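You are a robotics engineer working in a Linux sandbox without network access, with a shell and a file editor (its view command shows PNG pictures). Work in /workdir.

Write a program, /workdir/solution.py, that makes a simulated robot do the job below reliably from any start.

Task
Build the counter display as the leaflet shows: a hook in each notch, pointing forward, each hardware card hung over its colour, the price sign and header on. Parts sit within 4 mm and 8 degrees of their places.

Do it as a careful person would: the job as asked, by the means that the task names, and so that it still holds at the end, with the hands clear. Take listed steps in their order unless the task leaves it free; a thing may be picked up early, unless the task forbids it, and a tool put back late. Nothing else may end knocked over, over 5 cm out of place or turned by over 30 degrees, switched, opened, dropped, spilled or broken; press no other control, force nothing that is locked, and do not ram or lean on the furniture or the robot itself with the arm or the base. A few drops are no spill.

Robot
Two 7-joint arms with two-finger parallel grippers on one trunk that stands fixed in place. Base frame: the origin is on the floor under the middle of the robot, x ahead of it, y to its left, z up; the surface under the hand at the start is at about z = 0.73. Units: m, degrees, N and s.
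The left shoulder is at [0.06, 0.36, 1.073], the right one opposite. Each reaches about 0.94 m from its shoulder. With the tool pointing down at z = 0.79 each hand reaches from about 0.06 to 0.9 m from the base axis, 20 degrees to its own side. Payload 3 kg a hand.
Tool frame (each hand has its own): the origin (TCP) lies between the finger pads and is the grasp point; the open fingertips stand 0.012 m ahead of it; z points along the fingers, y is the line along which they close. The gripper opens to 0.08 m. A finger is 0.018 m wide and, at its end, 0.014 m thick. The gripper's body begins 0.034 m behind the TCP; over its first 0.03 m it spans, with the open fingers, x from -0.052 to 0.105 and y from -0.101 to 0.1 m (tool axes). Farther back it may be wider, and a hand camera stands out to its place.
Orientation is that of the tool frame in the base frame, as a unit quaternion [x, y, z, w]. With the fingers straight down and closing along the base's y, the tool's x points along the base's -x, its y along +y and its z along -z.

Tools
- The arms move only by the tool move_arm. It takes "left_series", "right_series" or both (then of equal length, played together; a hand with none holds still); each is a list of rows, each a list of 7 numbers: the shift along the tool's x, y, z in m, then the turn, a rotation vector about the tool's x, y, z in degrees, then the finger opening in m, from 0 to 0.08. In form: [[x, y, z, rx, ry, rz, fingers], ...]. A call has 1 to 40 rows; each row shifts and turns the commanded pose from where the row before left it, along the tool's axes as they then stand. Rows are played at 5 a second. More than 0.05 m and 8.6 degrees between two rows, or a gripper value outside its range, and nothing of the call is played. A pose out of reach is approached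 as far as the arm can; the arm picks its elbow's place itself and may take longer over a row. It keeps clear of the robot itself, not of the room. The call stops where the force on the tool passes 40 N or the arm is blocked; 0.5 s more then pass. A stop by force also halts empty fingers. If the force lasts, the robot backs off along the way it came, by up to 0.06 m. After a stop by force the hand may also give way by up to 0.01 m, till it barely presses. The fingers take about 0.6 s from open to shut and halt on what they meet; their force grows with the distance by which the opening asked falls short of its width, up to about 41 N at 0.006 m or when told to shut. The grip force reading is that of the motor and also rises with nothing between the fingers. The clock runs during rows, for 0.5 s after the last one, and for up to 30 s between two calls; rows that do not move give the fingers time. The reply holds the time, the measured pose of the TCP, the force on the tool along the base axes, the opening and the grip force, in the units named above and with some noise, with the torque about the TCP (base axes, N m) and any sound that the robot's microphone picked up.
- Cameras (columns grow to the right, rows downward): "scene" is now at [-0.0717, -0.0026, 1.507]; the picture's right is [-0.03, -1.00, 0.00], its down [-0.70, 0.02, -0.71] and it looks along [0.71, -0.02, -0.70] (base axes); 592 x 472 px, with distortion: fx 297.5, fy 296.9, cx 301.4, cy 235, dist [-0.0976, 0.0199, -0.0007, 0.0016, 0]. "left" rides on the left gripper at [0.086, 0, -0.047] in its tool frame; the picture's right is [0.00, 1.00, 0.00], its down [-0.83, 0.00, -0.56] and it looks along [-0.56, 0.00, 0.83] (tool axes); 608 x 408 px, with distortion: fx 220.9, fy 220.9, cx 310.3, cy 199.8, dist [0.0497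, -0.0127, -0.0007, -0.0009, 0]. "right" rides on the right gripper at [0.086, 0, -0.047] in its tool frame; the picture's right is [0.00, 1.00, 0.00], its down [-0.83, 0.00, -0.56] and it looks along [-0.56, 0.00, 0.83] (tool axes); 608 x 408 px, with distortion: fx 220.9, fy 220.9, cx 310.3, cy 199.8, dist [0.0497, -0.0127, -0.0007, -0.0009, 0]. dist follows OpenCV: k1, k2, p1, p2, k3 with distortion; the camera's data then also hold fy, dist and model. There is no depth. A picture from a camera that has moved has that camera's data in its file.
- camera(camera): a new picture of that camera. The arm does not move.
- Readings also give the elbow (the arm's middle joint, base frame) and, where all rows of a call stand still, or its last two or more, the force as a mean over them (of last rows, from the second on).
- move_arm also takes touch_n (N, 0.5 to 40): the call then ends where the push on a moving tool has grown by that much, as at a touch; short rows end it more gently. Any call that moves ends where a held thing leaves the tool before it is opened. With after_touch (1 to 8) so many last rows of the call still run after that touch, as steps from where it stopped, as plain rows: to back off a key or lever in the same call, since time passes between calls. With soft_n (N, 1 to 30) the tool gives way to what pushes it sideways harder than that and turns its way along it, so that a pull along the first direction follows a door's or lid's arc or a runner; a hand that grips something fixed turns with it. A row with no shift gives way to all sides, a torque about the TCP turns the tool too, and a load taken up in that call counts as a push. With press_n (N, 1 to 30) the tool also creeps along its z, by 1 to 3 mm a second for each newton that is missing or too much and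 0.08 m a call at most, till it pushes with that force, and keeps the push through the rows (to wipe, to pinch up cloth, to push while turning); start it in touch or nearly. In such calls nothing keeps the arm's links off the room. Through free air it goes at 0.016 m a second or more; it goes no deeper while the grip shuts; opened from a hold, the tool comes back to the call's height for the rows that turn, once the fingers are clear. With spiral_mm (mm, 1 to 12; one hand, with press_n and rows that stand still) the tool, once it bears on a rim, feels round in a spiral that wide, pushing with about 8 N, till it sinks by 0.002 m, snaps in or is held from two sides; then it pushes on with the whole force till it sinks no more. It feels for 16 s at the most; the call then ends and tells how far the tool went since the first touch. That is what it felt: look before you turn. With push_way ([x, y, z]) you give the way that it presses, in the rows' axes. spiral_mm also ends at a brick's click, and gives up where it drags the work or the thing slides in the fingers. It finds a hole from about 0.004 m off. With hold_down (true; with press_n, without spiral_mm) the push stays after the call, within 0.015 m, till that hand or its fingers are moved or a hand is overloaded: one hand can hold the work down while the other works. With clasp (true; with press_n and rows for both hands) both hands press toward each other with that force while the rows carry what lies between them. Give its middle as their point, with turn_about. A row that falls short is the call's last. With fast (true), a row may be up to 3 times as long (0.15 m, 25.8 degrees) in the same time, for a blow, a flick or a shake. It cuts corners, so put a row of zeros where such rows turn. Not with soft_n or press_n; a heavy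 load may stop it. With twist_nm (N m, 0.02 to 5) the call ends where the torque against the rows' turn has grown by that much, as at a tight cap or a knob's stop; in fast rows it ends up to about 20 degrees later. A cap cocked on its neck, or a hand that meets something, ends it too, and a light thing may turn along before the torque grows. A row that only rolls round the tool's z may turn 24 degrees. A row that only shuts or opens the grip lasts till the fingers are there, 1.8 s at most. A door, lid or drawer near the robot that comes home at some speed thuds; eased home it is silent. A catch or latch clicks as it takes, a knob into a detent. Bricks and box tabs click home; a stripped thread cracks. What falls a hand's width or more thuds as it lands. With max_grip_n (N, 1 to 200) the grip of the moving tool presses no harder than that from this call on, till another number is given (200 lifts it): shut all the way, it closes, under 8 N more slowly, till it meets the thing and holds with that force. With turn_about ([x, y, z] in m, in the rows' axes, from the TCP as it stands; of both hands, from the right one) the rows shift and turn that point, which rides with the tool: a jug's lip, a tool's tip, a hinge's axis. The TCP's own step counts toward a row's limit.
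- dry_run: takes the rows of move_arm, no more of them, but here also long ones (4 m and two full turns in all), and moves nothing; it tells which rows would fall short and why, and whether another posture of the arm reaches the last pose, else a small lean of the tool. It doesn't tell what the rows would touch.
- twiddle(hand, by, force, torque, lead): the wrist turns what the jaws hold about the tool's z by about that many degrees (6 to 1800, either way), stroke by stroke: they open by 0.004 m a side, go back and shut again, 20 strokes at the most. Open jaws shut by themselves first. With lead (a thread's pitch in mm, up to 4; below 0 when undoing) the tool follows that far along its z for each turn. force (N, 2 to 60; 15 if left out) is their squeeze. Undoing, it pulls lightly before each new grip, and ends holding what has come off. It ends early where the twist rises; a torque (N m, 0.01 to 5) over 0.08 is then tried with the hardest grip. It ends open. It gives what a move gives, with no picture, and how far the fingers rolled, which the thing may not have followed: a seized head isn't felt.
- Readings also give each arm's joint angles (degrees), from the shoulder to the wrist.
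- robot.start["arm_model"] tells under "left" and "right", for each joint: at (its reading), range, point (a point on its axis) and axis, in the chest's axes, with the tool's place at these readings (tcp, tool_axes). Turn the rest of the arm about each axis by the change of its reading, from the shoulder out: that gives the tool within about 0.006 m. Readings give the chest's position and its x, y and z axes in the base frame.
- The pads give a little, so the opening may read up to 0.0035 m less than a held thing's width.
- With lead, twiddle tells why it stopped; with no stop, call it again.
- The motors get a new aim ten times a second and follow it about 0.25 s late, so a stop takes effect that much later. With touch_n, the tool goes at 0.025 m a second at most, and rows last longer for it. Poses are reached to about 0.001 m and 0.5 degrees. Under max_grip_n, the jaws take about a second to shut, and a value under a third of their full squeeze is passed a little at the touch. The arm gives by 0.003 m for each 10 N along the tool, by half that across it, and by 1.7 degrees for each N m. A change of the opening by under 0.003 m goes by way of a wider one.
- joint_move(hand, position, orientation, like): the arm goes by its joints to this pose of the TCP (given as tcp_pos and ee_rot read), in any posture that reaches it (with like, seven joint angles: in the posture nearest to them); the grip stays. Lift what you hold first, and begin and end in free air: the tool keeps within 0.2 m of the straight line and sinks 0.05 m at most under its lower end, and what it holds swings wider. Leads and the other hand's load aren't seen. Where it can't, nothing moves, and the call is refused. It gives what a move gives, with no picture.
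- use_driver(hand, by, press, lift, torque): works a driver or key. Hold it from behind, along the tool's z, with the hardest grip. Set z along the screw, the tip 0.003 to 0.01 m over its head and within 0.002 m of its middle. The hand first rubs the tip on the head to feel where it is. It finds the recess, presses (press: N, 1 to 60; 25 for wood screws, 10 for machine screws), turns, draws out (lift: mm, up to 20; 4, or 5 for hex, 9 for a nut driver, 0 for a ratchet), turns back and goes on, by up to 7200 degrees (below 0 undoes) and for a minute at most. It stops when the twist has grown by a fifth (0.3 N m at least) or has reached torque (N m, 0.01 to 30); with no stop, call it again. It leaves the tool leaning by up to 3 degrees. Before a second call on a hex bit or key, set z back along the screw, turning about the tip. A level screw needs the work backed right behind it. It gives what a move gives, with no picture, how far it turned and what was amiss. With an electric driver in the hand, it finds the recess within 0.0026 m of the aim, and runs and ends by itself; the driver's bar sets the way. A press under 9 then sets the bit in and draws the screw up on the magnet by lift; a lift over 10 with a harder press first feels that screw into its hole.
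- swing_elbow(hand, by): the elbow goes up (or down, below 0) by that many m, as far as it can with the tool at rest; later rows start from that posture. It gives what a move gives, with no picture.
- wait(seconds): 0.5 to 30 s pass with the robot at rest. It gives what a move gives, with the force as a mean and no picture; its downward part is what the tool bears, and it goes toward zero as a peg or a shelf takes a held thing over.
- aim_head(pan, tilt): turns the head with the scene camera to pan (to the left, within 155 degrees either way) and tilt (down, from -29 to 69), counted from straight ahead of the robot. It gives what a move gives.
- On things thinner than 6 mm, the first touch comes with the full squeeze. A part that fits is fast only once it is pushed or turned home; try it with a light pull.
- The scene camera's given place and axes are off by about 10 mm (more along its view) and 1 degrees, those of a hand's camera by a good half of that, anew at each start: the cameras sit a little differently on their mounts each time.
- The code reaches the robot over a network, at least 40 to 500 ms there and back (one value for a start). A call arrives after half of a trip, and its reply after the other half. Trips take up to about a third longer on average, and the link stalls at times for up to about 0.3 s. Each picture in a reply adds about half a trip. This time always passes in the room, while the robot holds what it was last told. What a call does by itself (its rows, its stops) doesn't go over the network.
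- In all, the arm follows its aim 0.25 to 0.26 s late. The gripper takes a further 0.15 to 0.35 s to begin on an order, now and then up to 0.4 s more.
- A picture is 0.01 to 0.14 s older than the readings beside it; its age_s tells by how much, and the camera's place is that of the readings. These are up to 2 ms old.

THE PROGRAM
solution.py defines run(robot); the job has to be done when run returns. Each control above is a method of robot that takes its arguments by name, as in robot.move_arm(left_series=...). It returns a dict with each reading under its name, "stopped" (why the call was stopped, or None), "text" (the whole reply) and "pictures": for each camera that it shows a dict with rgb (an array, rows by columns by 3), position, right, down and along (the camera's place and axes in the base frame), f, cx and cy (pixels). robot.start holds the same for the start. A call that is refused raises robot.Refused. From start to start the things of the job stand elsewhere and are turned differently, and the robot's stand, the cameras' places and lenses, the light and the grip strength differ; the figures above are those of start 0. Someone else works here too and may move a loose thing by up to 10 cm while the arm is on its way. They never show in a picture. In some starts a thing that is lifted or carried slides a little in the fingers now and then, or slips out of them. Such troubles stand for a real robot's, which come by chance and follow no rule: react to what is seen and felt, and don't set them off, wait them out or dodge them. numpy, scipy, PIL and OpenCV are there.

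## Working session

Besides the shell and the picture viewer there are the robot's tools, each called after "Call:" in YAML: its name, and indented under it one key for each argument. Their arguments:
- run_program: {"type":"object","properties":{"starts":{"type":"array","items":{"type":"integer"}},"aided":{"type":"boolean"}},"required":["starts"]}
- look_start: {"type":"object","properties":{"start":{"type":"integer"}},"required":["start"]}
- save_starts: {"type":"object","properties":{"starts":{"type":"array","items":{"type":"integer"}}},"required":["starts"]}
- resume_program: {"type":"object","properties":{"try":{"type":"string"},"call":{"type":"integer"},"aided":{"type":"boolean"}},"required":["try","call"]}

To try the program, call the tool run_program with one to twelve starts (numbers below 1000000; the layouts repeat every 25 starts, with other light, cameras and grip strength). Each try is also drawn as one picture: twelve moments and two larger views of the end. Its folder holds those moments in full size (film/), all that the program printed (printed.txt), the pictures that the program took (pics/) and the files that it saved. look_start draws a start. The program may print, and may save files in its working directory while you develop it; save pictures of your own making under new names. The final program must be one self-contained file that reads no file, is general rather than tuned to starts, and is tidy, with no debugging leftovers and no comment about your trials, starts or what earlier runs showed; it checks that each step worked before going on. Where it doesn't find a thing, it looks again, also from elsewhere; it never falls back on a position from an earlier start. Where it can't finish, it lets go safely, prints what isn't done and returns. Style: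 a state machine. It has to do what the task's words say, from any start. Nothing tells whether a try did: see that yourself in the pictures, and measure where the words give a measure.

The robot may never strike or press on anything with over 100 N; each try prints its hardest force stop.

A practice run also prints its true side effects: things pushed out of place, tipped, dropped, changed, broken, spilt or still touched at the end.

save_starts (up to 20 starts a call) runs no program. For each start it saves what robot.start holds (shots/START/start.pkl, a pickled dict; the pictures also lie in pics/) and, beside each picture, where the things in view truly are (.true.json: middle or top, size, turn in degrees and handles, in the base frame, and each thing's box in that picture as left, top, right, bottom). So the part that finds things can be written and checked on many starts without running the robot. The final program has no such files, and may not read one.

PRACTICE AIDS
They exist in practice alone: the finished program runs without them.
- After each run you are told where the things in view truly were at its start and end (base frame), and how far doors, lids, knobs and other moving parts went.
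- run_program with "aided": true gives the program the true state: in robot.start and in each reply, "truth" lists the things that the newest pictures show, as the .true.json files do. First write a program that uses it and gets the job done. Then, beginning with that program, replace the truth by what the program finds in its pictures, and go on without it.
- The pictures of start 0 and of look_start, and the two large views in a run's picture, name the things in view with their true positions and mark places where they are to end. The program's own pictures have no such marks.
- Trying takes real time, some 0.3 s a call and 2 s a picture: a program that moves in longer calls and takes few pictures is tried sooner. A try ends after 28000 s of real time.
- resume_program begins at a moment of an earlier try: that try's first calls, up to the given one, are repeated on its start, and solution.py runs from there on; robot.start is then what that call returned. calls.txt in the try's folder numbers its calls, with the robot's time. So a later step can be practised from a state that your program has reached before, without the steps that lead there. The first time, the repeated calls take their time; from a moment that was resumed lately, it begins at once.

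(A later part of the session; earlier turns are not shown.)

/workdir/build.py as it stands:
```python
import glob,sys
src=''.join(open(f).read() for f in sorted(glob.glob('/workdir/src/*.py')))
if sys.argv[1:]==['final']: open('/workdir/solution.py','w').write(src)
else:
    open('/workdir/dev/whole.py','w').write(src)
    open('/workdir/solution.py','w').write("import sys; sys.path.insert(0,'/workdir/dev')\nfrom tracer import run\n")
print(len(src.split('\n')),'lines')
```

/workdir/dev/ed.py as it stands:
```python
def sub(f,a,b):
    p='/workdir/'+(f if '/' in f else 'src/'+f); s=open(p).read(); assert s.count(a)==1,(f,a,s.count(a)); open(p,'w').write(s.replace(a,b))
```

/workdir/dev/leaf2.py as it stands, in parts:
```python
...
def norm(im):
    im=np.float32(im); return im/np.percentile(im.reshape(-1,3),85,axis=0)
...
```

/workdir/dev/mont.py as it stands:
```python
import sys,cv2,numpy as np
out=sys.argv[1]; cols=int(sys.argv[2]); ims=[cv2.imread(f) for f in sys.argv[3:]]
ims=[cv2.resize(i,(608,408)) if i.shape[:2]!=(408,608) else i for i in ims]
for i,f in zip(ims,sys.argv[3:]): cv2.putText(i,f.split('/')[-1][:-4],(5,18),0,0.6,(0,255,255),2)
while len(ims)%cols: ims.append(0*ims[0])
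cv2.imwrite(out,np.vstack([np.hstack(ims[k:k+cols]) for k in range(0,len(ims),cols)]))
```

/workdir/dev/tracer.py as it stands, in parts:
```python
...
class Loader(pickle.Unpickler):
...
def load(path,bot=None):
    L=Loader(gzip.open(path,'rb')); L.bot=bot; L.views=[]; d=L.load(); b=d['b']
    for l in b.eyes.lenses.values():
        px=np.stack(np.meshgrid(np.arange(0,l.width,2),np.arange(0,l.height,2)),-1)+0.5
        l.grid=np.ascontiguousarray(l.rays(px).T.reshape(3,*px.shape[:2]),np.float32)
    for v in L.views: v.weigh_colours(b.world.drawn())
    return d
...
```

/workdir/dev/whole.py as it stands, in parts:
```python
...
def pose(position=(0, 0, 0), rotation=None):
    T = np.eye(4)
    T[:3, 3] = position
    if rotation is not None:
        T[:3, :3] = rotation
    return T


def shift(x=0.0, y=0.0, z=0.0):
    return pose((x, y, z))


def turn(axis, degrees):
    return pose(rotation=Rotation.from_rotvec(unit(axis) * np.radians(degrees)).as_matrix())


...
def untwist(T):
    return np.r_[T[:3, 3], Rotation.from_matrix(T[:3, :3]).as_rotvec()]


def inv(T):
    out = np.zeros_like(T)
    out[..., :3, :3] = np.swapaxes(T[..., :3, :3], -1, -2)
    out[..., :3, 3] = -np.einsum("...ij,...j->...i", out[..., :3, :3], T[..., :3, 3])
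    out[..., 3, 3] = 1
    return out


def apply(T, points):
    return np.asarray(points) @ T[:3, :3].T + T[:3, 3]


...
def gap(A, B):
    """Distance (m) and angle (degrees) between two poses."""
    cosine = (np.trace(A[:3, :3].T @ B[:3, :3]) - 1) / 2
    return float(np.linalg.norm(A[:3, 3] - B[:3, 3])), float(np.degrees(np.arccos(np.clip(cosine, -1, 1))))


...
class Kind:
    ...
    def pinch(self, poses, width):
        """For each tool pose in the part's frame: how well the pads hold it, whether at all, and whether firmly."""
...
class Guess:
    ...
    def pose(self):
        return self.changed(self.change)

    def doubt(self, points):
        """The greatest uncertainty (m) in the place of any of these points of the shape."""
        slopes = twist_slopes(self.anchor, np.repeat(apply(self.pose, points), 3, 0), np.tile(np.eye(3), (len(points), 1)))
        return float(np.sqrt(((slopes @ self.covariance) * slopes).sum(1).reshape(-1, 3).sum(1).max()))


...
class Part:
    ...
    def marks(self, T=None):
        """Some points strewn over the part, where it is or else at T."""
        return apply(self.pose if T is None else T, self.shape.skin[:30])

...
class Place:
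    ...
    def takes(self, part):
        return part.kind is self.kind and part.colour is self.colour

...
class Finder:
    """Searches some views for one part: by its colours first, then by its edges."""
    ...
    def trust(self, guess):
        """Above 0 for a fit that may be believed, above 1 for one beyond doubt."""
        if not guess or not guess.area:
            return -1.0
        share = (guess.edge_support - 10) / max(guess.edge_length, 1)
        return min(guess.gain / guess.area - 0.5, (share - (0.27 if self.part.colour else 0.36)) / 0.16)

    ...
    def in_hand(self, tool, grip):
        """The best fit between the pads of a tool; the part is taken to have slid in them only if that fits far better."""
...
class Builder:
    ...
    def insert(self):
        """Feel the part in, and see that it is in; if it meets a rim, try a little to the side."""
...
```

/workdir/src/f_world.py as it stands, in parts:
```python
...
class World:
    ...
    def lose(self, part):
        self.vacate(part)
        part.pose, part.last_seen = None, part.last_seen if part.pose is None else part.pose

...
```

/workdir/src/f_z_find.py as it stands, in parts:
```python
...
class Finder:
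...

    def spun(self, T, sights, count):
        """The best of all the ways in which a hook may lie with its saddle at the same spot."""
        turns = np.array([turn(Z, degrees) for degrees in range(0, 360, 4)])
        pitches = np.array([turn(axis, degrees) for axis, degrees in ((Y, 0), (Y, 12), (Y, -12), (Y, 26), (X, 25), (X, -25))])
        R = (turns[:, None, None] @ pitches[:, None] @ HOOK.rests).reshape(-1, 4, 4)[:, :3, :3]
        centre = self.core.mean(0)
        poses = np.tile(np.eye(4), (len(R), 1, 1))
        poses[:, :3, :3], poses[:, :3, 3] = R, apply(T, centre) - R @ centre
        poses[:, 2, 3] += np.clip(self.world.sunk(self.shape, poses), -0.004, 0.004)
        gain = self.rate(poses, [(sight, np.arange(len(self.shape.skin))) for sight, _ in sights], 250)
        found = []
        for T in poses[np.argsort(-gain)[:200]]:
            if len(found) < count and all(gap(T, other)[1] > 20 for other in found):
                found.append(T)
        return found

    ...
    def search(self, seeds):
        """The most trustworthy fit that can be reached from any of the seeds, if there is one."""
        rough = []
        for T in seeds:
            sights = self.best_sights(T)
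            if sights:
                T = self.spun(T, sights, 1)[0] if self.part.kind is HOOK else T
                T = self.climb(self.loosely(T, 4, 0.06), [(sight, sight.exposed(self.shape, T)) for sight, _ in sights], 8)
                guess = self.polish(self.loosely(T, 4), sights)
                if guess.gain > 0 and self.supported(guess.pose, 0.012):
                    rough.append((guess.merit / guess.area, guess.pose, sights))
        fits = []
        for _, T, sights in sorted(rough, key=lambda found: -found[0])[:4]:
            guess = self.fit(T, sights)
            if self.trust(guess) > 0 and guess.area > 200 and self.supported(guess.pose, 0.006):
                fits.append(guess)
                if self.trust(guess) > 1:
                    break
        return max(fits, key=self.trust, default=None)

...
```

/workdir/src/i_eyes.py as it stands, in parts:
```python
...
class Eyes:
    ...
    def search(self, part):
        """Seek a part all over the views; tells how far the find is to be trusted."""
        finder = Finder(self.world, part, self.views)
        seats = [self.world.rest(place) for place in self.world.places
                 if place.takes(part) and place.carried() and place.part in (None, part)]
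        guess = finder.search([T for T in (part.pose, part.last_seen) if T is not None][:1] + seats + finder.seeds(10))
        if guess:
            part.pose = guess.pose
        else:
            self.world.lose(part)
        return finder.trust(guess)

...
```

```bash
cd /workdir && sed 's/_start/ /' /tmp/hs.txt | awk '!($2==56 && NR%2==0)' | cut -c1-90
```

```text
012 32 234 post 1v t 0.3 g 0.8 e 0.70 182 slid 3 0 err 1
012 32 267 post 1v t 1.3 g 1.8 e 0.62 619 slid 14 1 err 17
012 32 270 post 1v t 1.7 g 3.1 e 0.65 606 slid 0 -0 err 17
012 32 274 post 2v t 1.5 g 2.8 e 0.61 1092 slid 1 -0 err 17
012 32 280 post 2v t 1.2 g 2.9 e 0.56 1130 slid 0 -0 err 19
012 32 291 post 2v t 1.3 g 2.7 e 0.58 1142 slid 0 -0 err 19
012 32 297 post 2v t 1.2 g 2.5 e 0.56 839 slid 1 0 err 18
012 32 319 price_sign 1v t 2.1 g 2.6 e 0.80 163 slid 3 2 err 1
012 32 843 green_card 2v t 1.9 g 2.4 e 0.68 687 slid 3 2 err 2
012 43 291 hook 1v t -1.8 g -0.5 e 0.10 422 slid 0 -0 err 12
012 43 298 hook 1v t -2.0 g -1.5 e 0.11 417 slid 0 -1 err 11
012 43 622 crossbar 1v t 0.7 g 3.0 e 0.49 557 slid 1 1 err 8
012 43 625 crossbar 2v t -0.3 g 2.2 e 0.33 1512 slid 1 0 err 7
012 43 660 hook 1v t 0.4 g 0.9 e 0.64 393 slid 2 -5 err 2
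012 43 669 hook 2v t 0.4 g 1.2 e 0.43 632 slid 1 1 err 7
012 43 679 hook 2v t 0.8 g 1.3 e 0.55 642 slid 1 -5 err 4
012 43 693 hook 2v t 0.9 g 1.4 e 0.54 652 slid 0 -1 err 5
012 43 720 hook 1v t 0.1 g 0.6 e 0.54 377 slid 2 5 err 2
012 43 866 hook 1v t 1.3 g 1.8 e 0.62 410 slid 5 -12 err 2
012 43 1027 red_card 1v t 2.1 g 3.3 e 0.63 476 slid 5 -7 err 2
012 43 1032 red_card 2v t 1.6 g 3.4 e 0.53 861 slid 3 3 err 1
012 43 1197 green_card 1v t 1.7 g 2.2 e 0.66 440 slid 4 2 err 3
012 43 1199 green_card 1v t 2.1 g 2.6 e 0.85 448 slid 3 -2 err 1
012 52 104 post 2v t 1.4 g 1.9 e 0.65 618 slid 13 0 err 12
012 52 109 post 1v t -0.2 g 1.3 e 0.38 185 slid 0 -0 err 12
012 52 113 post 2v t 0.6 g 1.1 e 0.61 644 slid 0 -0 err 13
012 52 119 post 2v t 0.8 g 1.3 e 0.64 647 slid 0 -0 err 13
012 52 129 post 2v t 0.9 g 1.4 e 0.61 649 slid 1 -0 err 13
012 52 140 post 2v t 1.1 g 1.6 e 0.61 642 slid 1 1 err 12
012 52 151 post 2v t 0.9 g 1.4 e 0.64 653 slid 1 -0 err 12
012 52 162 post 2v t 1.2 g 1.7 e 0.62 650 slid 1 0 err 12
012 52 168 post 2v t 1.5 g 2.1 e 0.62 586 slid 7 1 err 4
012 52 547 hook 1v t 1.4 g 3.5 e 0.63 262 slid 1 -5 err 2
012 52 625 yellow_card 1v t 2.6 g 3.3 e 0.71 423 slid 4 -4 err 2
012 52 739 green_card 1v t 1.4 g 2.5 e 0.52 457 slid 3 -8 err 3
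012 52 890 header 1v t 0.7 g 1.6 e 0.49 519 slid 27 -11 err 32
012 52 893 header 1v t 0.0 g 2.3 e 0.39 453 slid 0 -0 err 32
012 52 914 header 1v t 2.6 g 3.1 e 0.82 407 slid 3 -2 err 2
012 54 334 hook 1v t 1.7 g 3.6 e 0.69 211 slid 3 2 err 3
012 54 475 hook 2v t 0.5 g 1.5 e 0.47 283 slid 19 -21 err 18
012 54 482 hook 2v t -2.0 g -1.5 e 0.26 569 slid 0 -1 err 18
012 54 488 hook 2v t 0.8 g 1.3 e 0.59 503 slid 15 4 err 4
012 54 501 hook 2v t 1.3 g 1.8 e 0.65 287 slid 7 -21 err 7
012 54 508 hook 2v t 1.3 g 1.9 e 0.59 505 slid 6 18 err 4
012 54 512 hook 1v t 1.2 g 1.7 e 0.68 380 slid 5 14 err 1
012 54 529 hook 2v t 1.0 g 2.0 e 0.56 273 slid 13 -34 err 10
012 54 536 hook 2v t 1.1 g 1.7 e 0.56 506 slid 7 17 err 5
012 54 540 hook 1v t 0.3 g 0.8 e 0.64 393 slid 0 2 err 5
012 54 543 hook 2v t 1.2 g 1.7 e 0.58 581 slid 8 15 err 2
012 55 104 red_card 1v t 2.5 g 3.0 e 0.75 432 slid 3 0 err 2
012 55 128 post 1v t 0.2 g 1.9 e 0.47 134 slid 7 6 err 9
012 55 315 hook 2v t 1.5 g 3.2 e 0.63 281 slid 0 -5 err 1
012 55 334 hook 1v t 2.5 g 3.8 e 0.80 218 slid 3 -1 err 2
012 55 540 red_card 2v t 1.9 g 2.8 e 0.59 782 slid 4 -1 err 2
012 55 755 blue_card 1v t 2.3 g 2.8 e 0.73 446 slid 3 -3 err 1
012 55 949 green_card 2v t 1.4 g 2.7 e 0.50 723 slid 1 6 err 3
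012 55 975 blue_card 1v t 2.4 g 3.8 e 0.67 462 slid 4 -3 err 3
012 66 323 post 2v t 1.6 g 2.1 e 0.65 856 slid 12 0 err 13
012 66 330 post 2v t 1.5 g 2.0 e 0.66 1045 slid 1 0 err 13
012 66 336 post 2v t 1.8 g 2.3 e 0.66 896 slid 1 -0 err 12
012 66 596 hook 1v t 1.4 g 2.3 e 0.62 298 slid 3 -2 err 2
012 66 661 hook 2v t 1.4 g 3.2 e 0.60 460 slid 4 -1 err 1
012 66 976 header 2v t 1.8 g 2.3 e 0.70 1354 slid 3 -0 err 3
012 73 273 price_sign 1v t 1.8 g 2.3 e 0.74 210 slid 13 -20 err 14
012 73 277 price_sign 1v t 2.8 g 3.3 e 0.90 196 slid 9 15 err 6
012 73 415 hook 1v t 1.5 g 2.2 e 0.64 301 slid 1 -5 err 0
012 73 518 hook 1v t 2.1 g 3.8 e 0.74 249 slid 3 -3 err 2
012 73 556 hook 2v t 1.0 g 1.8 e 0.56 295 slid 18 -39 err 11
012 73 563 hook 2v t 1.4 g 1.9 e 0.60 509 slid 7 6 err 5
012 73 568 hook 1v t 2.1 g 2.7 e 0.72 390 slid 12 40 err 2
012 73 671 red_card 2v t 1.8 g 3.0 e 0.58 704 slid 6 1 err 2
012 73 730 blue_card 1v t 3.2 g 3.7 e 0.81 533 slid 5 -3 err 1
015 50 295 hook 1v t 1.2 g 1.7 e 0.63 403 slid 5 26 err 1
015 50 316 hook 1v t 0.8 g 1.3 e 0.52 380 slid 6 -4 err 3
015 50 318 hook 1v t 0.9 g 1.4 e 0.59 373 slid 5 2 err 2
015 50 392 hook 1v t 1.0 g 3.6 e 0.57 199 slid 7 -5 err 4
015 50 403 hook 2v t 1.2 g 2.9 e 0.57 417 slid 5 1 err 1
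015 50 658 yellow_card 2v t 2.0 g 2.8 e 0.61 772 slid 3 -2 err 3
015 53 129 post 1v t 0.5 g 1.0 e 0.62 118 slid 16 -19 err 31
015 53 137 post 2v t 0.3 g 0.8 e 0.64 705 slid 3 0 err 1
015 56 70 post 1v t 0.2 g 0.7 e 0.48 165 slid 11 4 err 11
015 56 303 post 2v t 0.9 g 2.5 e 0.52 545 slid 26 0 err 26
015 56 310 post 2v t 0.4 g 0.9 e 0.54 579 slid 0 -0 err 27
015 56 327 post 2v t 0.8 g 1.3 e 0.59 570 slid 0 0 err 26
015 56 349 post 2v t 0.8 g 1.3 e 0.62 565 slid 0 0 err 25
015 56 371 post 2v t 0.8 g 1.3 e 0.55 562 slid 0 -0 err 23
015 56 393 post 2v t 1.1 g 1.6 e 0.60 555 slid 0 -0 err 20
015 56 415 post 2v t 0.8 g 1.3 e 0.51 555 slid 0 -1 err 20
015 56 437 post 2v t 0.7 g 1.2 e 0.63 557 slid 1 -0 err 17
015 56 484 post 2v t 0.8 g 1.3 e 0.55 596 slid 9 0 err 8
015 56 491 post 2v t 0.2 g 0.7 e 0.51 616 slid 1 -0 err 5
015 56 527 price_sign 1v t 1.3 g 2.5 e 0.64 148 slid 0 1 err 15
015 56 533 price_sign 1v t 1.7 g 2.2 e 0.75 151 slid 11 5 err 12
015 56 538 price_sign 2v t 1.2 g 1.7 e 0.60 333 slid 10 9 err 2
015 56 705 price_sign 1v t 1.0 g 1.6 e 0.58 147 slid 33 -26 err 26
015 56 722 price_sign 1v t 0.3 g 0.8 e 0.69 134 slid 6 -4 err 14
015 56 728 price_sign 2v t 1.3 g 1.8 e 0.65 236 slid 7 -6 err 13
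015 56 733 price_sign 1v t 0.9 g 1.4 e 0.70 128 slid 0 0 err 16
015 56 742 price_sign 2v t 1.2 g 1.7 e 0.61 233 slid 0 1 err 17
015 56 764 price_sign 2v t 1.1 g 2.0 e 0.58 221 slid 1 1 err 18
015 56 770 price_sign 1v t 1.1 g 1.6 e 0.71 144 slid 0 -0 err 23
015 56 779 price_sign 2v t 1.0 g 2.3 e 0.56 233 slid 0 1 err 23
015 56 801 price_sign 2v t 1.3 g 1.8 e 0.68 238 slid 1 1 err 24
015 56 808 price_sign 1v t 0.3 g 1.3 e 0.48 152 slid 0 0 err 25
015 56 827 price_sign 1v t 0.1 g 0.6 e 0.69 135 slid 14 -32 err 19
015 56 867 price_sign 1v t 0.2 g 0.7 e 0.55 143 slid 15 -41 err 14
015 56 872 price_sign 1v t -0.0 g 1.2 e 0.44 131 slid 1 1 err 25
015 56 896 price_sign 1v t 1.5 g 2.0 e 0.68 129 slid 6 -1 err 22
015 56 903 price_sign 2v t 0.5 g 1.0 e 0.56 324 slid 0 -0 err 22
015 56 917 price_sign 1v t 0.3 g 0.8 e 0.58 140 slid 18 -52 err 12
015 56 1011 crossbar 2v t -0.2 g 0.3 e 0.35 1876 slid 2 0 err 9
015 68 308 post 2v t 0.5 g 1.0 e 0.49 639 slid 6 -1 err 5
015 80 128 post 2v t 0.2 g 0.7 e 0.52 618 slid 10 -0 err 11
015 80 131 post 1v t 1.0 g 2.7 e 0.59 137 slid 1 -1 err 11
015 80 134 post 2v t 0.3 g 1.7 e 0.42 633 slid 0 0 err 11
015 80 140 post 2v t 0.3 g 2.1 e 0.43 608 slid 0 -0 err 12
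015 80 151 post 2v t 1.1 g 1.9 e 0.55 633 slid 12 -0 err 1
015 80 199 post 1v t 0.5 g 1.0 e 0.55 177 slid 13 15 err 22
015 80 269 price_sign 1v t 2.6 g 3.1 e 0.86 213 slid 12 -16 err 16
015 80 272 price_sign 1v t 1.9 g 2.8 e 0.71 215 slid 1 1 err 16
015 80 275 price_sign 2v t 0.8 g 2.4 e 0.52 331 slid 11 10 err 5
015 80 278 price_sign 1v t 1.9 g 2.4 e 0.77 178 slid 1 -10 err 3
015 80 283 price_sign 2v t 1.1 g 1.6 e 0.56 372 slid 0 4 err 4
015 80 286 price_sign 1v t 2.4 g 2.9 e 0.82 171 slid 8 -5 err 11
015 80 288 price_sign 1v t 2.3 g 2.8 e 0.84 155 slid 1 1 err 10
015 80 291 price_sign 2v t 0.9 g 1.4 e 0.53 397 slid 1 0 err 10
015 80 297 price_sign 2v t 1.5 g 2.2 e 0.62 335 slid 5 11 err 3
015 80 301 price_sign 1v t 1.7 g 2.2 e 0.75 185 slid 4 -12 err 3
015 80 319 price_sign 1v t 1.4 g 3.0 e 0.65 182 slid 18 -27 err 16
015 80 325 price_sign 1v t 0.2 g 0.7 e 0.70 109 slid 0 2 err 15
015 80 328 price_sign 2v t 1.2 g 1.7 e 0.70 415 slid 19 27 err 1
015 80 568 hook 1v t 2.5 g 4.4 e 0.81 197 slid 1 6 err 1
015 80 597 hook 1v t 1.1 g 3.4 e 0.57 295 slid 4 -0 err 2
015 80 770 yellow_card 1v t 2.7 g 3.2 e 0.79 414 slid 2 -5 err 1
1121
```

```bash
cd /workdir && cat > dev/hc.py <<'E'
"""Candidates of in_hand for saved cases (as they are, and with a made-up slide) -> /tmp/hc_K.pkl"""
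import sys; sys.path.insert(0,'/workdir/dev')
import tracer as T
from whole import *
import glob,pickle,time
files=sorted(glob.glob('/workdir/runs/01[125]_start*/case*_hand_*.pk'))
listed={(l.split()[0],int(l.split()[1])) for l in open('/tmp/hs.txt') if len(l.split())>2}
rng=np.random.default_rng(0)
key=lambda f:(f.split('/')[3],int(f.split('/')[4][4:8]))
files=[f for f in files if key(f) in listed or rng.random()<(0.55 if 'post' in f or 'price' in f else 0.22)]
k=int(sys.argv[1]); out=[]
def cands(F,tool,grip):
    got=[]; pol=F.polish
    def polish(g,s):
        g=pol(g,s); got.append(g); return g
    F.polish=polish; F.in_hand(tool,grip); del F.polish
    return [got[0]]+got[2::2]
for f in files[k::2]:
    try: d=T.load(f)
    except Exception as e: print('skip',f,e); continue
    b,part,tool,grip=d['b'],d['part'],d['tool'],d['grip']
    tr=[t for t in d['truth'] or [] if all(w in t['name'] for w in part.name.split())]
    if not tr: continue
    t=min(tr,key=lambda t:np.linalg.norm(np.array(t['centre'])-part.middle)); c=np.array(t['centre'])+(0,0,0.0013)
    prior=part.pose; r=np.random.default_rng(key(f)[1])
    F=Finder(b.world,part,d['views'])
    for fake in (0,1):
        if fake:
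            if np.linalg.norm(apply(prior,part.shape.middle)-c)>0.003: break
            for _ in range(30):
                a=r.uniform(0,2*np.pi); m=r.choice([0.003,0.005,0.008,0.012]); S=shift(m*np.cos(a),0,m*np.sin(a))@turn(Y,r.normal()*r.choice([2,8]))
                P=tool@S@inv(tool)@prior
                if part.kind.pinch((inv(P)@tool)[None],grip.widths[0])[1][0]: break
            part.pose=P
        rows=[]
        for g in cands(F,tool,grip):
            rows.append(dict(gain=g.gain,area=g.area,sup=g.edge_support,len=g.edge_length,merit=g.merit,trust=F.trust(g),
                 err=1000*np.linalg.norm(apply(g.pose,part.shape.middle)-c),slide=untwist(inv(tool)@g.pose@inv(part.pose)@tool)*T.U,
                 move=1000*np.linalg.norm(part.marks(g.pose)-part.marks(),axis=1).max(),doubt=1000*g.doubt(part.shape.corners),
                 back=gap(g.pose,prior)[1]))
        out.append(dict(file=f,fake=fake,kind=part.kind.name,views=len(d['views']),firm=bool(grip.firm[0]),err0=1000*np.linalg.norm(part.middle-c),rows=rows))
    part.pose=prior
pickle.dump(out,open('/tmp/hc_%d.pkl'%k,'wb')); print(len(out),time.process_time())
E
(timeout 1500 python dev/hc.py 0 > /tmp/hc0.log 2>&1 &) ; (timeout 1500 python dev/hc.py 1 > /tmp/hc1.log 2>&1 &) ; sleep 5; python dev/mont.py v/a.png 2 $(for n in 0302 0303; do ls runs/015_start56/img/${n}_*; done) $(for n in 0527 0533; do ls runs/015_start56/img/${n}_*; done) runs/015_start80/img/0269_* runs/015_start80/img/0199_*
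```

```text
(no output)
```

View /workdir/v/a.png

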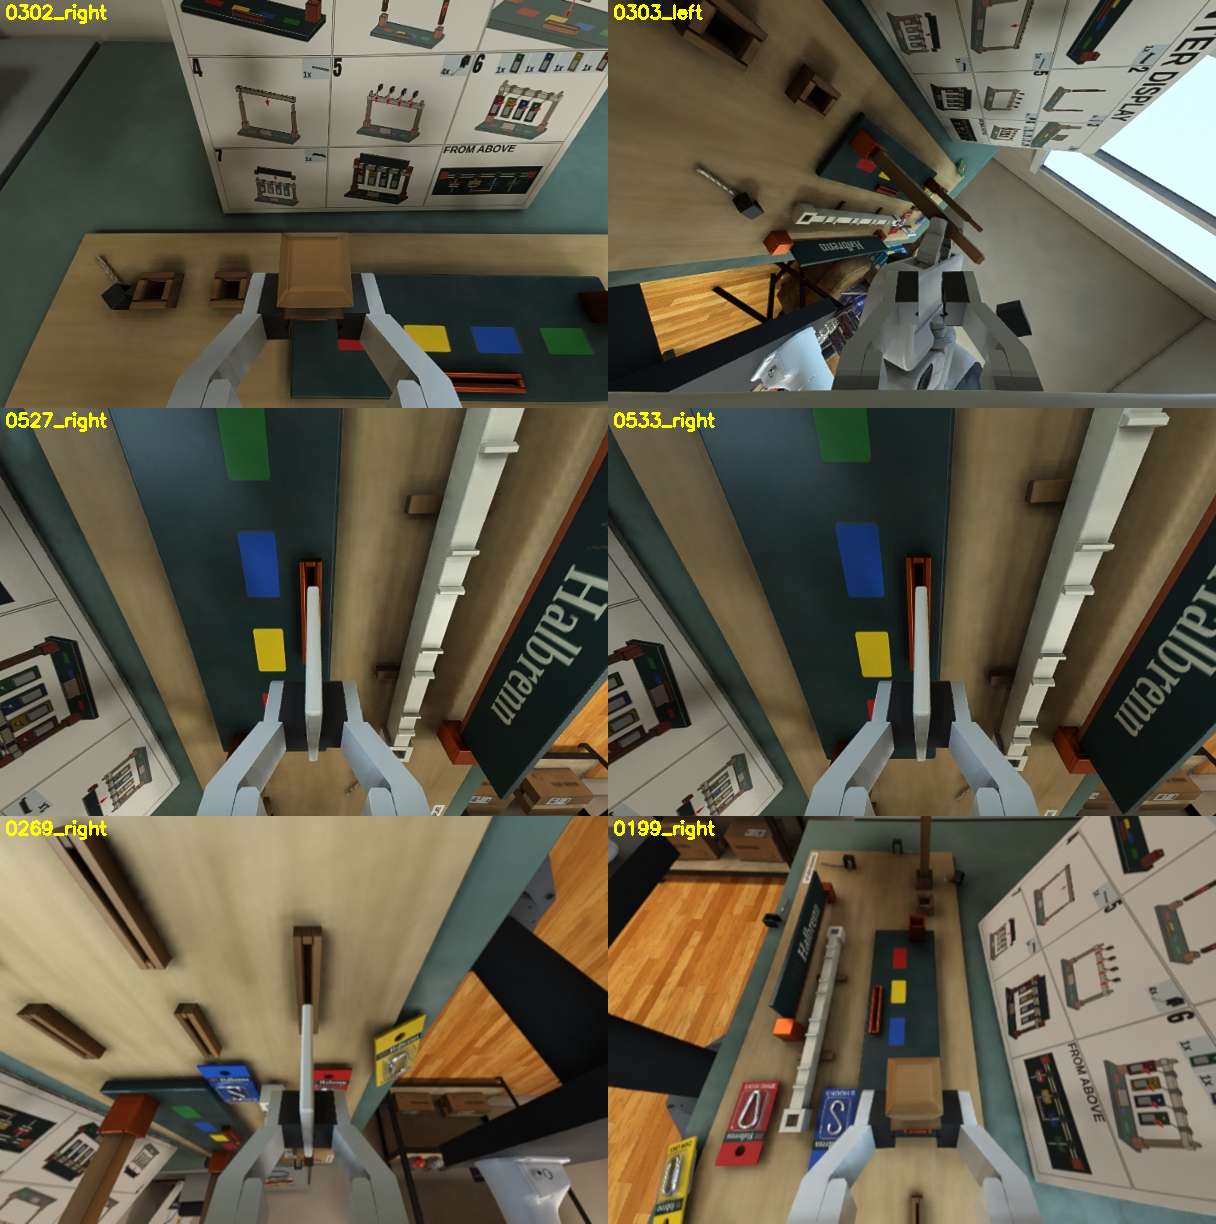

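```bash
cd /workdir/dev && python - <<'E'
from ed import sub
sub('f_z_find.py','''    def spun(self, T, sights, count):''','''    def certainty(self, guess):
        """The trust in a find, which is not beyond doubt while the views leave its place unsure."""
        return min(self.trust(guess), 0.0025 / guess.doubt(self.shape.corners)) if guess else -1.0

    def spun(self, T, sights, count):''')
sub('f_z_find.py','''                if self.trust(guess) > 1:
                    break
        return max(fits, key=self.trust, default=None)''','''                if self.certainty(guess) > 1:
                    break
        return max(fits, key=self.certainty, default=None)''')
sub('i_eyes.py','''            self.world.lose(part)
        return finder.trust(guess)''','''            self.world.lose(part)
        return finder.certainty(guess)''')
E
cat sv.py; sleep 420; cat /tmp/hc0.log /tmp/hc1.log
```

```text
"""survey regression: python sv.py [set ...]; sets are run dirs (tracer runs) or numbers (008/009 sets)"""
import sys,glob,json; sys.path.insert(0,'/workdir/dev')
from tracer import *
def truth(n):
    out={}
    for c in ['scene','left','right']:
        for t in json.load(open(f'/workdir/shots/{n%25}/pics/000_{c}.true.json'))['things']: out[t['name'],tuple(t['centre'])]=t
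    return list(out.values())
def get(name):
    if name.isdigit():
        import f2
        tw,w0,V=f2.ready(int(name)); w=World(); w.board=w.plinth=w0.board; return int(name),w,V
    f=sorted(glob.glob('/workdir/runs/%s/state*_choose.pk'%name))[0]; b=load(f)['b']; w=World(); w.board=w.plinth=b.world.board
    V=[]
    for f in sorted(x for x in glob.glob('/workdir/runs/%s/pics/*.json'%name) if 'scene' not in x and '/000_' not in x and 'true' not in x)[:14]:
        p=json.load(open(f)); p['rgb']=cv2.imread(f[:-4]+'png')[...,::-1]; side=f[:-5].split('_')[-1]; arm=b.rig.arms[side=='right']
        V.append(View(p,b.eyes.lenses[side],finger_boxes(0.08).carried(given_pose(p)@inv(b.eyes.mounts[arm]))))
    for v in V: v.weigh_colours(w.drawn())
    return int(name.split('start')[1]),w,V
ALL=[str(int(p.split('start')[1])) for p in sorted(glob.glob('/workdir/runs/00[89]_start*'))]+[p.split('/')[-1] for p in sorted(glob.glob('/workdir/runs/0[1-9][0-9]_start*')) if glob.glob(p+'/state*_choose.pk') and os.path.exists(p+'/state0000_survey.pk')]
if __name__=='__main__':
    a=sys.argv[1:]; names=ALL[int(a[1])::int(a[2])] if a[:1]==['part'] else a or ALL
    for name in names:
        n,w,V=get(name); T=truth(n); t0=time.time(); w.leaflet.pose=Finder(w,w.leaflet,V).leaflet().pose; out=[]
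        for p in w.parts:
            F=Finder(w,p,V); g=F.search(F.seeds(10))
            if g is None: out.append('<<%s NONE>>'%p.name); continue
            p.pose=g.pose; c=[np.array(t['centre']) for t in T if all(x in t['name'] for x in p.name.split())]
            e=min((np.linalg.norm(p.middle-x-(0,0,0.0015)) for x in c),default=0)*1000
            if e>4: out.append('<<%s err %.0f trust %.1f>>'%(p.name,e,F.trust(g)))
            elif F.trust(g)<1 or os.environ.get('V'): out.append('%s %.1f (%.1f,%.2f)'%(p.name,F.trust(g),g.gain/g.area,g.edge_support/g.edge_length))
        print(name,len(V),'%.0fs'%(time.time()-t0),'; '.join(out),flush=True)
Traceback (most recent call last):
  File "/workdir/dev/hc.py", line 21, in <module>
    b,part,tool,grip=d['b'],d['part'],d['tool'],d['grip']
                                                ~^^^^^^^^
KeyError: 'grip'
Traceback (most recent call last):
  File "/workdir/dev/hc.py", line 21, in <module>
    b,part,tool,grip=d['b'],d['part'],d['tool'],d['grip']
                                                ~^^^^^^^^
KeyError: 'grip'
```

```bash
cd /workdir && python - <<'E'
import sys; sys.path.insert(0,'dev')
import tracer as T,glob
for r in ('011_start10','012_start32'):
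    d=T.load(sorted(glob.glob('runs/%s/case*_hand*'%r))[3]); print({k:type(v).__name__ for k,v in d.items()}); print([(a.load, a.grip and list(vars(a.grip))) for a in d['b'].rig.arms])
E
sed -i "s/    b,part,tool,grip=d\['b'\],d\['part'\],d\['tool'\],d\['grip'\]/    b,part,tool=d['b'],d['part'],d['tool']; grip=d.get('grip') or next(a.grip for a in b.rig.arms if a.load)/" dev/hc.py; python build.py
(timeout 1500 python dev/hc.py 0 > /tmp/hc0.log 2>&1 &) ; (timeout 1500 python dev/hc.py 1 > /tmp/hc1.log 2>&1 &) ; sleep 30; cat /tmp/hc?.log
```

```text
{'b': 'Builder', 'truth': 'list', 'part': 'Part', 'views': 'list', 'tool': 'ndarray', 'width': 'float64'}
[(<whole.Part object at 0x7f5ffdb98180>, ['poses', 'widths', 'takes', 'spans', 'merits', 'points', 'sound', 'firm']), (None, ['poses', 'widths', 'takes', 'spans', 'merits', 'points', 'sound', 'firm'])]
{'b': 'Builder', 'truth': 'list', 'part': 'Part', 'views': 'list', 'tool': 'ndarray', 'width': 'float64'}
[(<whole.Part object at 0x7f5fe8f7ac50>, ['poses', 'widths', 'takes', 'spans', 'merits', 'points', 'firm', 'margins']), (None, None)]
2678 lines
```

```bash
sleep 400; cat /tmp/hc?.log; ls -la /tmp/hc_*; ps aux | grep hc.py | head -3
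```

```text
421 169.893274241
422 172.100593324
-rw-r--r-- 1 agent agent 719559 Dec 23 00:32 /tmp/hc_0.pkl
-rw-r--r-- 1 agent agent 721510 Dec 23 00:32 /tmp/hc_1.pkl
agent     9459  0.0  0.0   4320  2664 ?        S    00:36   0:00 grep hc.py
```

```bash
cd /workdir && cat > dev/hd.py <<'E'
import pickle,numpy as np,collections,sys
D=pickle.load(open('/tmp/hc_0.pkl','rb'))+pickle.load(open('/tmp/hc_1.pkl','rb'))
def old(c):
    R=c['rows']; b=max(R,key=lambda r:r['merit']); u=R[0]
    g=b if b['trust']>max(u['trust'],-0.3)+0.3 else u
    return g if g['trust']>(0.5 if c['views']==1 else -0.3) else u
def rule(wc,base,per,margin):
    def f(c):
        R=c['rows']; u=R[0]
        s=lambda r: r['sup']-base*r['len']+wc*r['gain']*u['len']/max(u['area'],1)-(0 if r is u else margin+per*r['move'])
        return max(R,key=s)
    return f
def ev(f,show=False):
    st=collections.defaultdict(lambda:np.zeros(5)); 
    for c in D:
        g=f(c); u=c['rows'][0]; k=st[c['kind'],c['views']]
        if c['err0']<3: k[0]+=1; k[1]+=g['err']>4.5
        elif c['err0']>4.5: k[2]+=1; k[3]+=g['err']>4; k[4]+=min(r['err'] for r in c['rows'])>4
    if show:
        for k in sorted(st): print('  ',k,'false %d/%d  missed %d/%d (no cand %d)'%tuple(st[k][[1,0,3,2,4]]))
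    t=sum(st.values()); t2=sum(v for k,v in st.items() if k[1]==2); return 'false %d/%d missed %d/%d (nc %d) | 2v false %d/%d missed %d/%d (nc %d)'%(*t[[1,0,3,2,4]],*t2[[1,0,3,2,4]])
if __name__=='__main__':
    print(ev(old,True))
    for wc in (0,0.03,0.07,0.15):
        for base in (0.3,0.45):
            for per,margin in ((0,5),(1,0),(2,0),(1,8)):
                print(wc,base,per,margin,ev(rule(wc,base,per,margin)))
E
python dev/hd.py
```

```text
   ('card', 1) false 0/37  missed 4/26 (no cand 2)
   ('card', 2) false 0/36  missed 2/24 (no cand 1)
   ('crossbar', 1) false 0/4  missed 5/6 (no cand 4)
   ('crossbar', 2) false 0/9  missed 8/11 (no cand 5)
   ('header', 1) false 2/9  missed 3/7 (no cand 3)
   ('header', 2) false 0/8  missed 4/7 (no cand 3)
   ('hook', 1) false 0/47  missed 17/44 (no cand 6)
   ('hook', 2) false 2/28  missed 16/29 (no cand 12)
   ('post', 1) false 4/57  missed 51/55 (no cand 32)
   ('post', 2) false 7/84  missed 64/92 (no cand 36)
   ('price sign', 1) false 9/28  missed 36/41 (no cand 30)
   ('price sign', 2) false 1/35  missed 16/38 (no cand 11)
false 25/382 missed 226/380 (nc 145) | 2v false 10/200 missed 110/201 (nc 68)
0 0.3 0 5 false 19/382 missed 181/380 (nc 145) | 2v false 5/200 missed 82/201 (nc 68)
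0 0.3 1 0 false 11/382 missed 179/380 (nc 145) | 2v false 4/200 missed 83/201 (nc 68)
0 0.3 2 0 false 7/382 missed 191/380 (nc 145) | 2v false 4/200 missed 86/201 (nc 68)
0 0.3 1 8 false 7/382 missed 187/380 (nc 145) | 2v false 3/200 missed 86/201 (nc 68)
0 0.45 0 5 false 15/382 missed 178/380 (nc 145) | 2v false 4/200 missed 82/201 (nc 68)
0 0.45 1 0 false 11/382 missed 178/380 (nc 145) | 2v false 4/200 missed 83/201 (nc 68)
0 0.45 2 0 false 7/382 missed 191/380 (nc 145) | 2v false 4/200 missed 87/201 (nc 68)
0 0.45 1 8 false 7/382 missed 183/380 (nc 145) | 2v false 4/200 missed 84/201 (nc 68)
0.03 0.3 0 5 false 18/382 missed 180/380 (nc 145) | 2v false 5/200 missed 81/201 (nc 68)
0.03 0.3 1 0 false 11/382 missed 181/380 (nc 145) | 2v false 4/200 missed 82/201 (nc 68)
0.03 0.3 2 0 false 8/382 missed 185/380 (nc 145) | 2v false 4/200 missed 84/201 (nc 68)
0.03 0.3 1 8 false 8/382 missed 184/380 (nc 145) | 2v false 4/200 missed 84/201 (nc 68)
0.03 0.45 0 5 false 19/382 missed 177/380 (nc 145) | 2v false 4/200 missed 82/201 (nc 68)
0.03 0.45 1 0 false 12/382 missed 180/380 (nc 145) | 2v false 4/200 missed 84/201 (nc 68)
0.03 0.45 2 0 false 8/382 missed 187/380 (nc 145) | 2v false 4/200 missed 86/201 (nc 68)
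0.03 0.45 1 8 false 8/382 missed 183/380 (nc 145) | 2v false 4/200 missed 85/201 (nc 68)
0.07 0.3 0 5 false 22/382 missed 183/380 (nc 145) | 2v false 5/200 missed 83/201 (nc 68)
0.07 0.3 1 0 false 13/382 missed 182/380 (nc 145) | 2v false 5/200 missed 83/201 (nc 68)
0.07 0.3 2 0 false 9/382 missed 189/380 (nc 145) | 2v false 4/200 missed 87/201 (nc 68)
0.07 0.3 1 8 false 12/382 missed 185/380 (nc 145) | 2v false 4/200 missed 84/201 (nc 68)
0.07 0.45 0 5 false 24/382 missed 179/380 (nc 145) | 2v false 4/200 missed 83/201 (nc 68)
0.07 0.45 1 0 false 14/382 missed 180/380 (nc 145) | 2v false 4/200 missed 84/201 (nc 68)
0.07 0.45 2 0 false 8/382 missed 187/380 (nc 145) | 2v false 4/200 missed 87/201 (nc 68)
0.07 0.45 1 8 false 8/382 missed 184/380 (nc 145) | 2v false 4/200 missed 86/201 (nc 68)
0.15 0.3 0 5 false 32/382 missed 185/380 (nc 145) | 2v false 10/200 missed 87/201 (nc 68)
0.15 0.3 1 0 false 24/382 missed 185/380 (nc 145) | 2v false 9/200 missed 88/201 (nc 68)
0.15 0.3 2 0 false 17/382 missed 190/380 (nc 145) | 2v false 7/200 missed 90/201 (nc 68)
0.15 0.3 1 8 false 18/382 missed 187/380 (nc 145) | 2v false 7/200 missed 88/201 (nc 68)
0.15 0.45 0 5 false 35/382 missed 183/380 (nc 145) | 2v false 11/200 missed 87/201 (nc 68)
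0.15 0.45 1 0 false 24/382 missed 184/380 (nc 145) | 2v false 10/200 missed 88/201 (nc 68)
0.15 0.45 2 0 false 16/382 missed 188/380 (nc 145) | 2v false 6/200 missed 90/201 (nc 68)
0.15 0.45 1 8 false 20/382 missed 188/380 (nc 145) | 2v false 8/200 missed 89/201 (nc 68)
```

```bash
cd /workdir && cat > dev/hslide.py <<'E'
import sys; sys.path.insert(0,'/workdir/dev')
import tracer as T,glob,gzip
from whole import *
def light(path):
    L=T.Loader(gzip.open(path,'rb')); L.views=[]; f=L.persistent_load; L.persistent_load=lambda p: None if p[0]=='view' else f(p); return L.load()
for run in sorted(glob.glob('/workdir/runs/01[125]_start*')):
    last=None; out=[]; holds=0
    for f in sorted(glob.glob(run+'/case*_hand_*.pk')):
        d=light(f); b,part,tool=d['b'],d['part'],d['tool']; grip=d.get('grip') or next(a.grip for a in b.rig.arms if a.load)
        tr=[t for t in d['truth'] or [] if all(w in t['name'] for w in part.name.split())]
        if not tr: continue
        t=min(tr,key=lambda t:np.linalg.norm(np.array(t['centre'])-part.middle)); c=apply(inv(tool),np.array(t['centre'])+(0,0,0.0013)); n=int(f.split('case')[1][:4])
        key=(part.name,grip.takes[0].tobytes())
        first=not(last and last[0]==key and n-last[2]<30); holds+=first
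        ref=apply(inv(tool),part.middle) if first else last[1]
        s=(c-ref)*1000
        if np.hypot(s[0],s[2])>3.5: out.append('#%d %s%s%s (%.0f,%.0f|dz %.0f) tilt %s'%(n,part.name[-6:],'*' if first else '','' if grip.firm[0] else '~',s[0],s[2],(tool[:3,:3]@s)[2],t['tilt']))
        last=(key,c,n)
    print(run[-11:],holds,'holds:','; '.join(out))
E
python dev/hslide.py
```

```text
011_start10 54 holds: #96 post* (16,-11|dz 19) tilt 2; #101 post* (17,-10|dz 20) tilt 2; #111 post* (16,-11|dz 19) tilt 2; #121 post* (17,-9|dz 19) tilt 1; #141 post* (17,-10|dz 19) tilt 1; #144 post* (5,-4|dz 7) tilt 1; #152 post* (13,-8|dz 16) tilt 1; #416 hook* (-2,3|dz -4) tilt 3; #471 hook* (-4,2|dz -4) tilt 2; #556 d card*~ (-4,5|dz -5) tilt 2; #906 w card* (-4,5|dz -5) tilt 4; #911 w card* (-4,6|dz -5) tilt 3
011_start19 48 holds: #142 post* (4,3|dz -4) tilt 1; #381 hook* (-7,4|dz -2) tilt 1; #386 hook* (-6,5|dz -3) tilt 1; #437 hook* (-10,4|dz -2) tilt 1; #447 hook* (-7,5|dz -5) tilt 15; #473 hook* (-8,5|dz -3) tilt 2; #537 hook* (-2,3|dz -4) tilt 9
012_start32 100 holds: #270 post* (-12,-10|dz 16) tilt 1; #274 post* (-12,-11|dz 16) tilt 1; #280 post* (-13,-13|dz 18) tilt 0; #291 post* (-14,-12|dz 19) tilt 0; #297 post* (-13,-12|dz 18) tilt 0; #383 e sign* (-4,-1|dz 2) tilt 1; #843 n card* (4,-1|dz 4) tilt 1
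012_start43 117 holds: #622 ossbar* (2,9|dz -9) tilt 4; #625 ossbar* (2,8|dz -8) tilt 4; #669 hook* (-5,2|dz 1) tilt 2; #679 hook* (-6,3|dz 1) tilt 3; #693 hook* (-3,3|dz -1) tilt 3; #720 hook* (-2,3|dz -2) tilt 16; #722 hook* (-2,4|dz -3) tilt 1; #866 hook* (2,3|dz -4) tilt 2
012_start52 102 holds: #109 post* (8,-9|dz 12) tilt 1; #113 post* (8,-9|dz 12) tilt 0; #119 post* (8,-9|dz 12) tilt 2; #129 post* (8,-10|dz 12) tilt 2; #140 post* (8,-9|dz 12) tilt 3; #151 post* (7,-9|dz 12) tilt 1; #162 post* (8,-9|dz 13) tilt 2; #168 post* (7,-8|dz 11) tilt 2; #744 n card* (3,1|dz 3) tilt 10; #750 n card* (4,2|dz 4) tilt 14; #893 header* (20,-24|dz 23) tilt 11
012_start54 95 holds: #482 hook* (-17,-5|dz 9) tilt 16; #488 hook* (-16,-5|dz 9) tilt 17; #508 hook* (-6,1|dz -1) tilt 30; #512 hook* (-3,-1|dz 2) tilt 15; #536 hook* (-9,-2|dz 1) tilt 31; #540 hook* (-5,1|dz 0) tilt 17; #543 hook* (-5,1|dz 0) tilt 17
012_start55 94 holds: 
012_start66 98 holds: #304 post* (4,-1|dz 3) tilt 90; #330 post* (-10,-5|dz 12) tilt 0; #336 post* (-10,-6|dz 12) tilt 0; #658 hook* (-1,4|dz -4) tilt 1
012_start73 97 holds: #75 ossbar*~ (-4,9|dz -10) tilt 4; #277 e sign* (8,-13|dz 14) tilt 20; #279 e sign* (2,-4|dz 4) tilt 5; #282 e sign* (2,-3|dz 3) tilt 5; #476 hook* (-3,2|dz -1) tilt 2; #493 hook* (-3,2|dz -1) tilt 2; #563 hook* (-10,-1|dz 3) tilt 19; #568 hook* (-5,-0|dz 0) tilt 32; #671 d card* (-6,3|dz -7) tilt 4; #730 e card*~ (4,2|dz 0) tilt 88
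015_start50 22 holds: #392 hook* (-5,10|dz -11) tilt 5; #493 header* (2,4|dz -3) tilt 2
015_start51 15 holds: 
015_start53 5 holds: 
015_start56 12 holds: #722 e sign* (-11,1|dz 1) tilt 0; #805 e sign (-1,4|dz -4) tilt 22; #825 e sign* (-21,3|dz -3) tilt 0; #867 e sign* (-3,-3|dz 4) tilt 10; #1008 ossbar (6,9|dz -10) tilt 4; #1023 ossbar (-5,-8|dz 10) tilt 0
015_start68 2 holds: 
015_start80 22 holds: 
```

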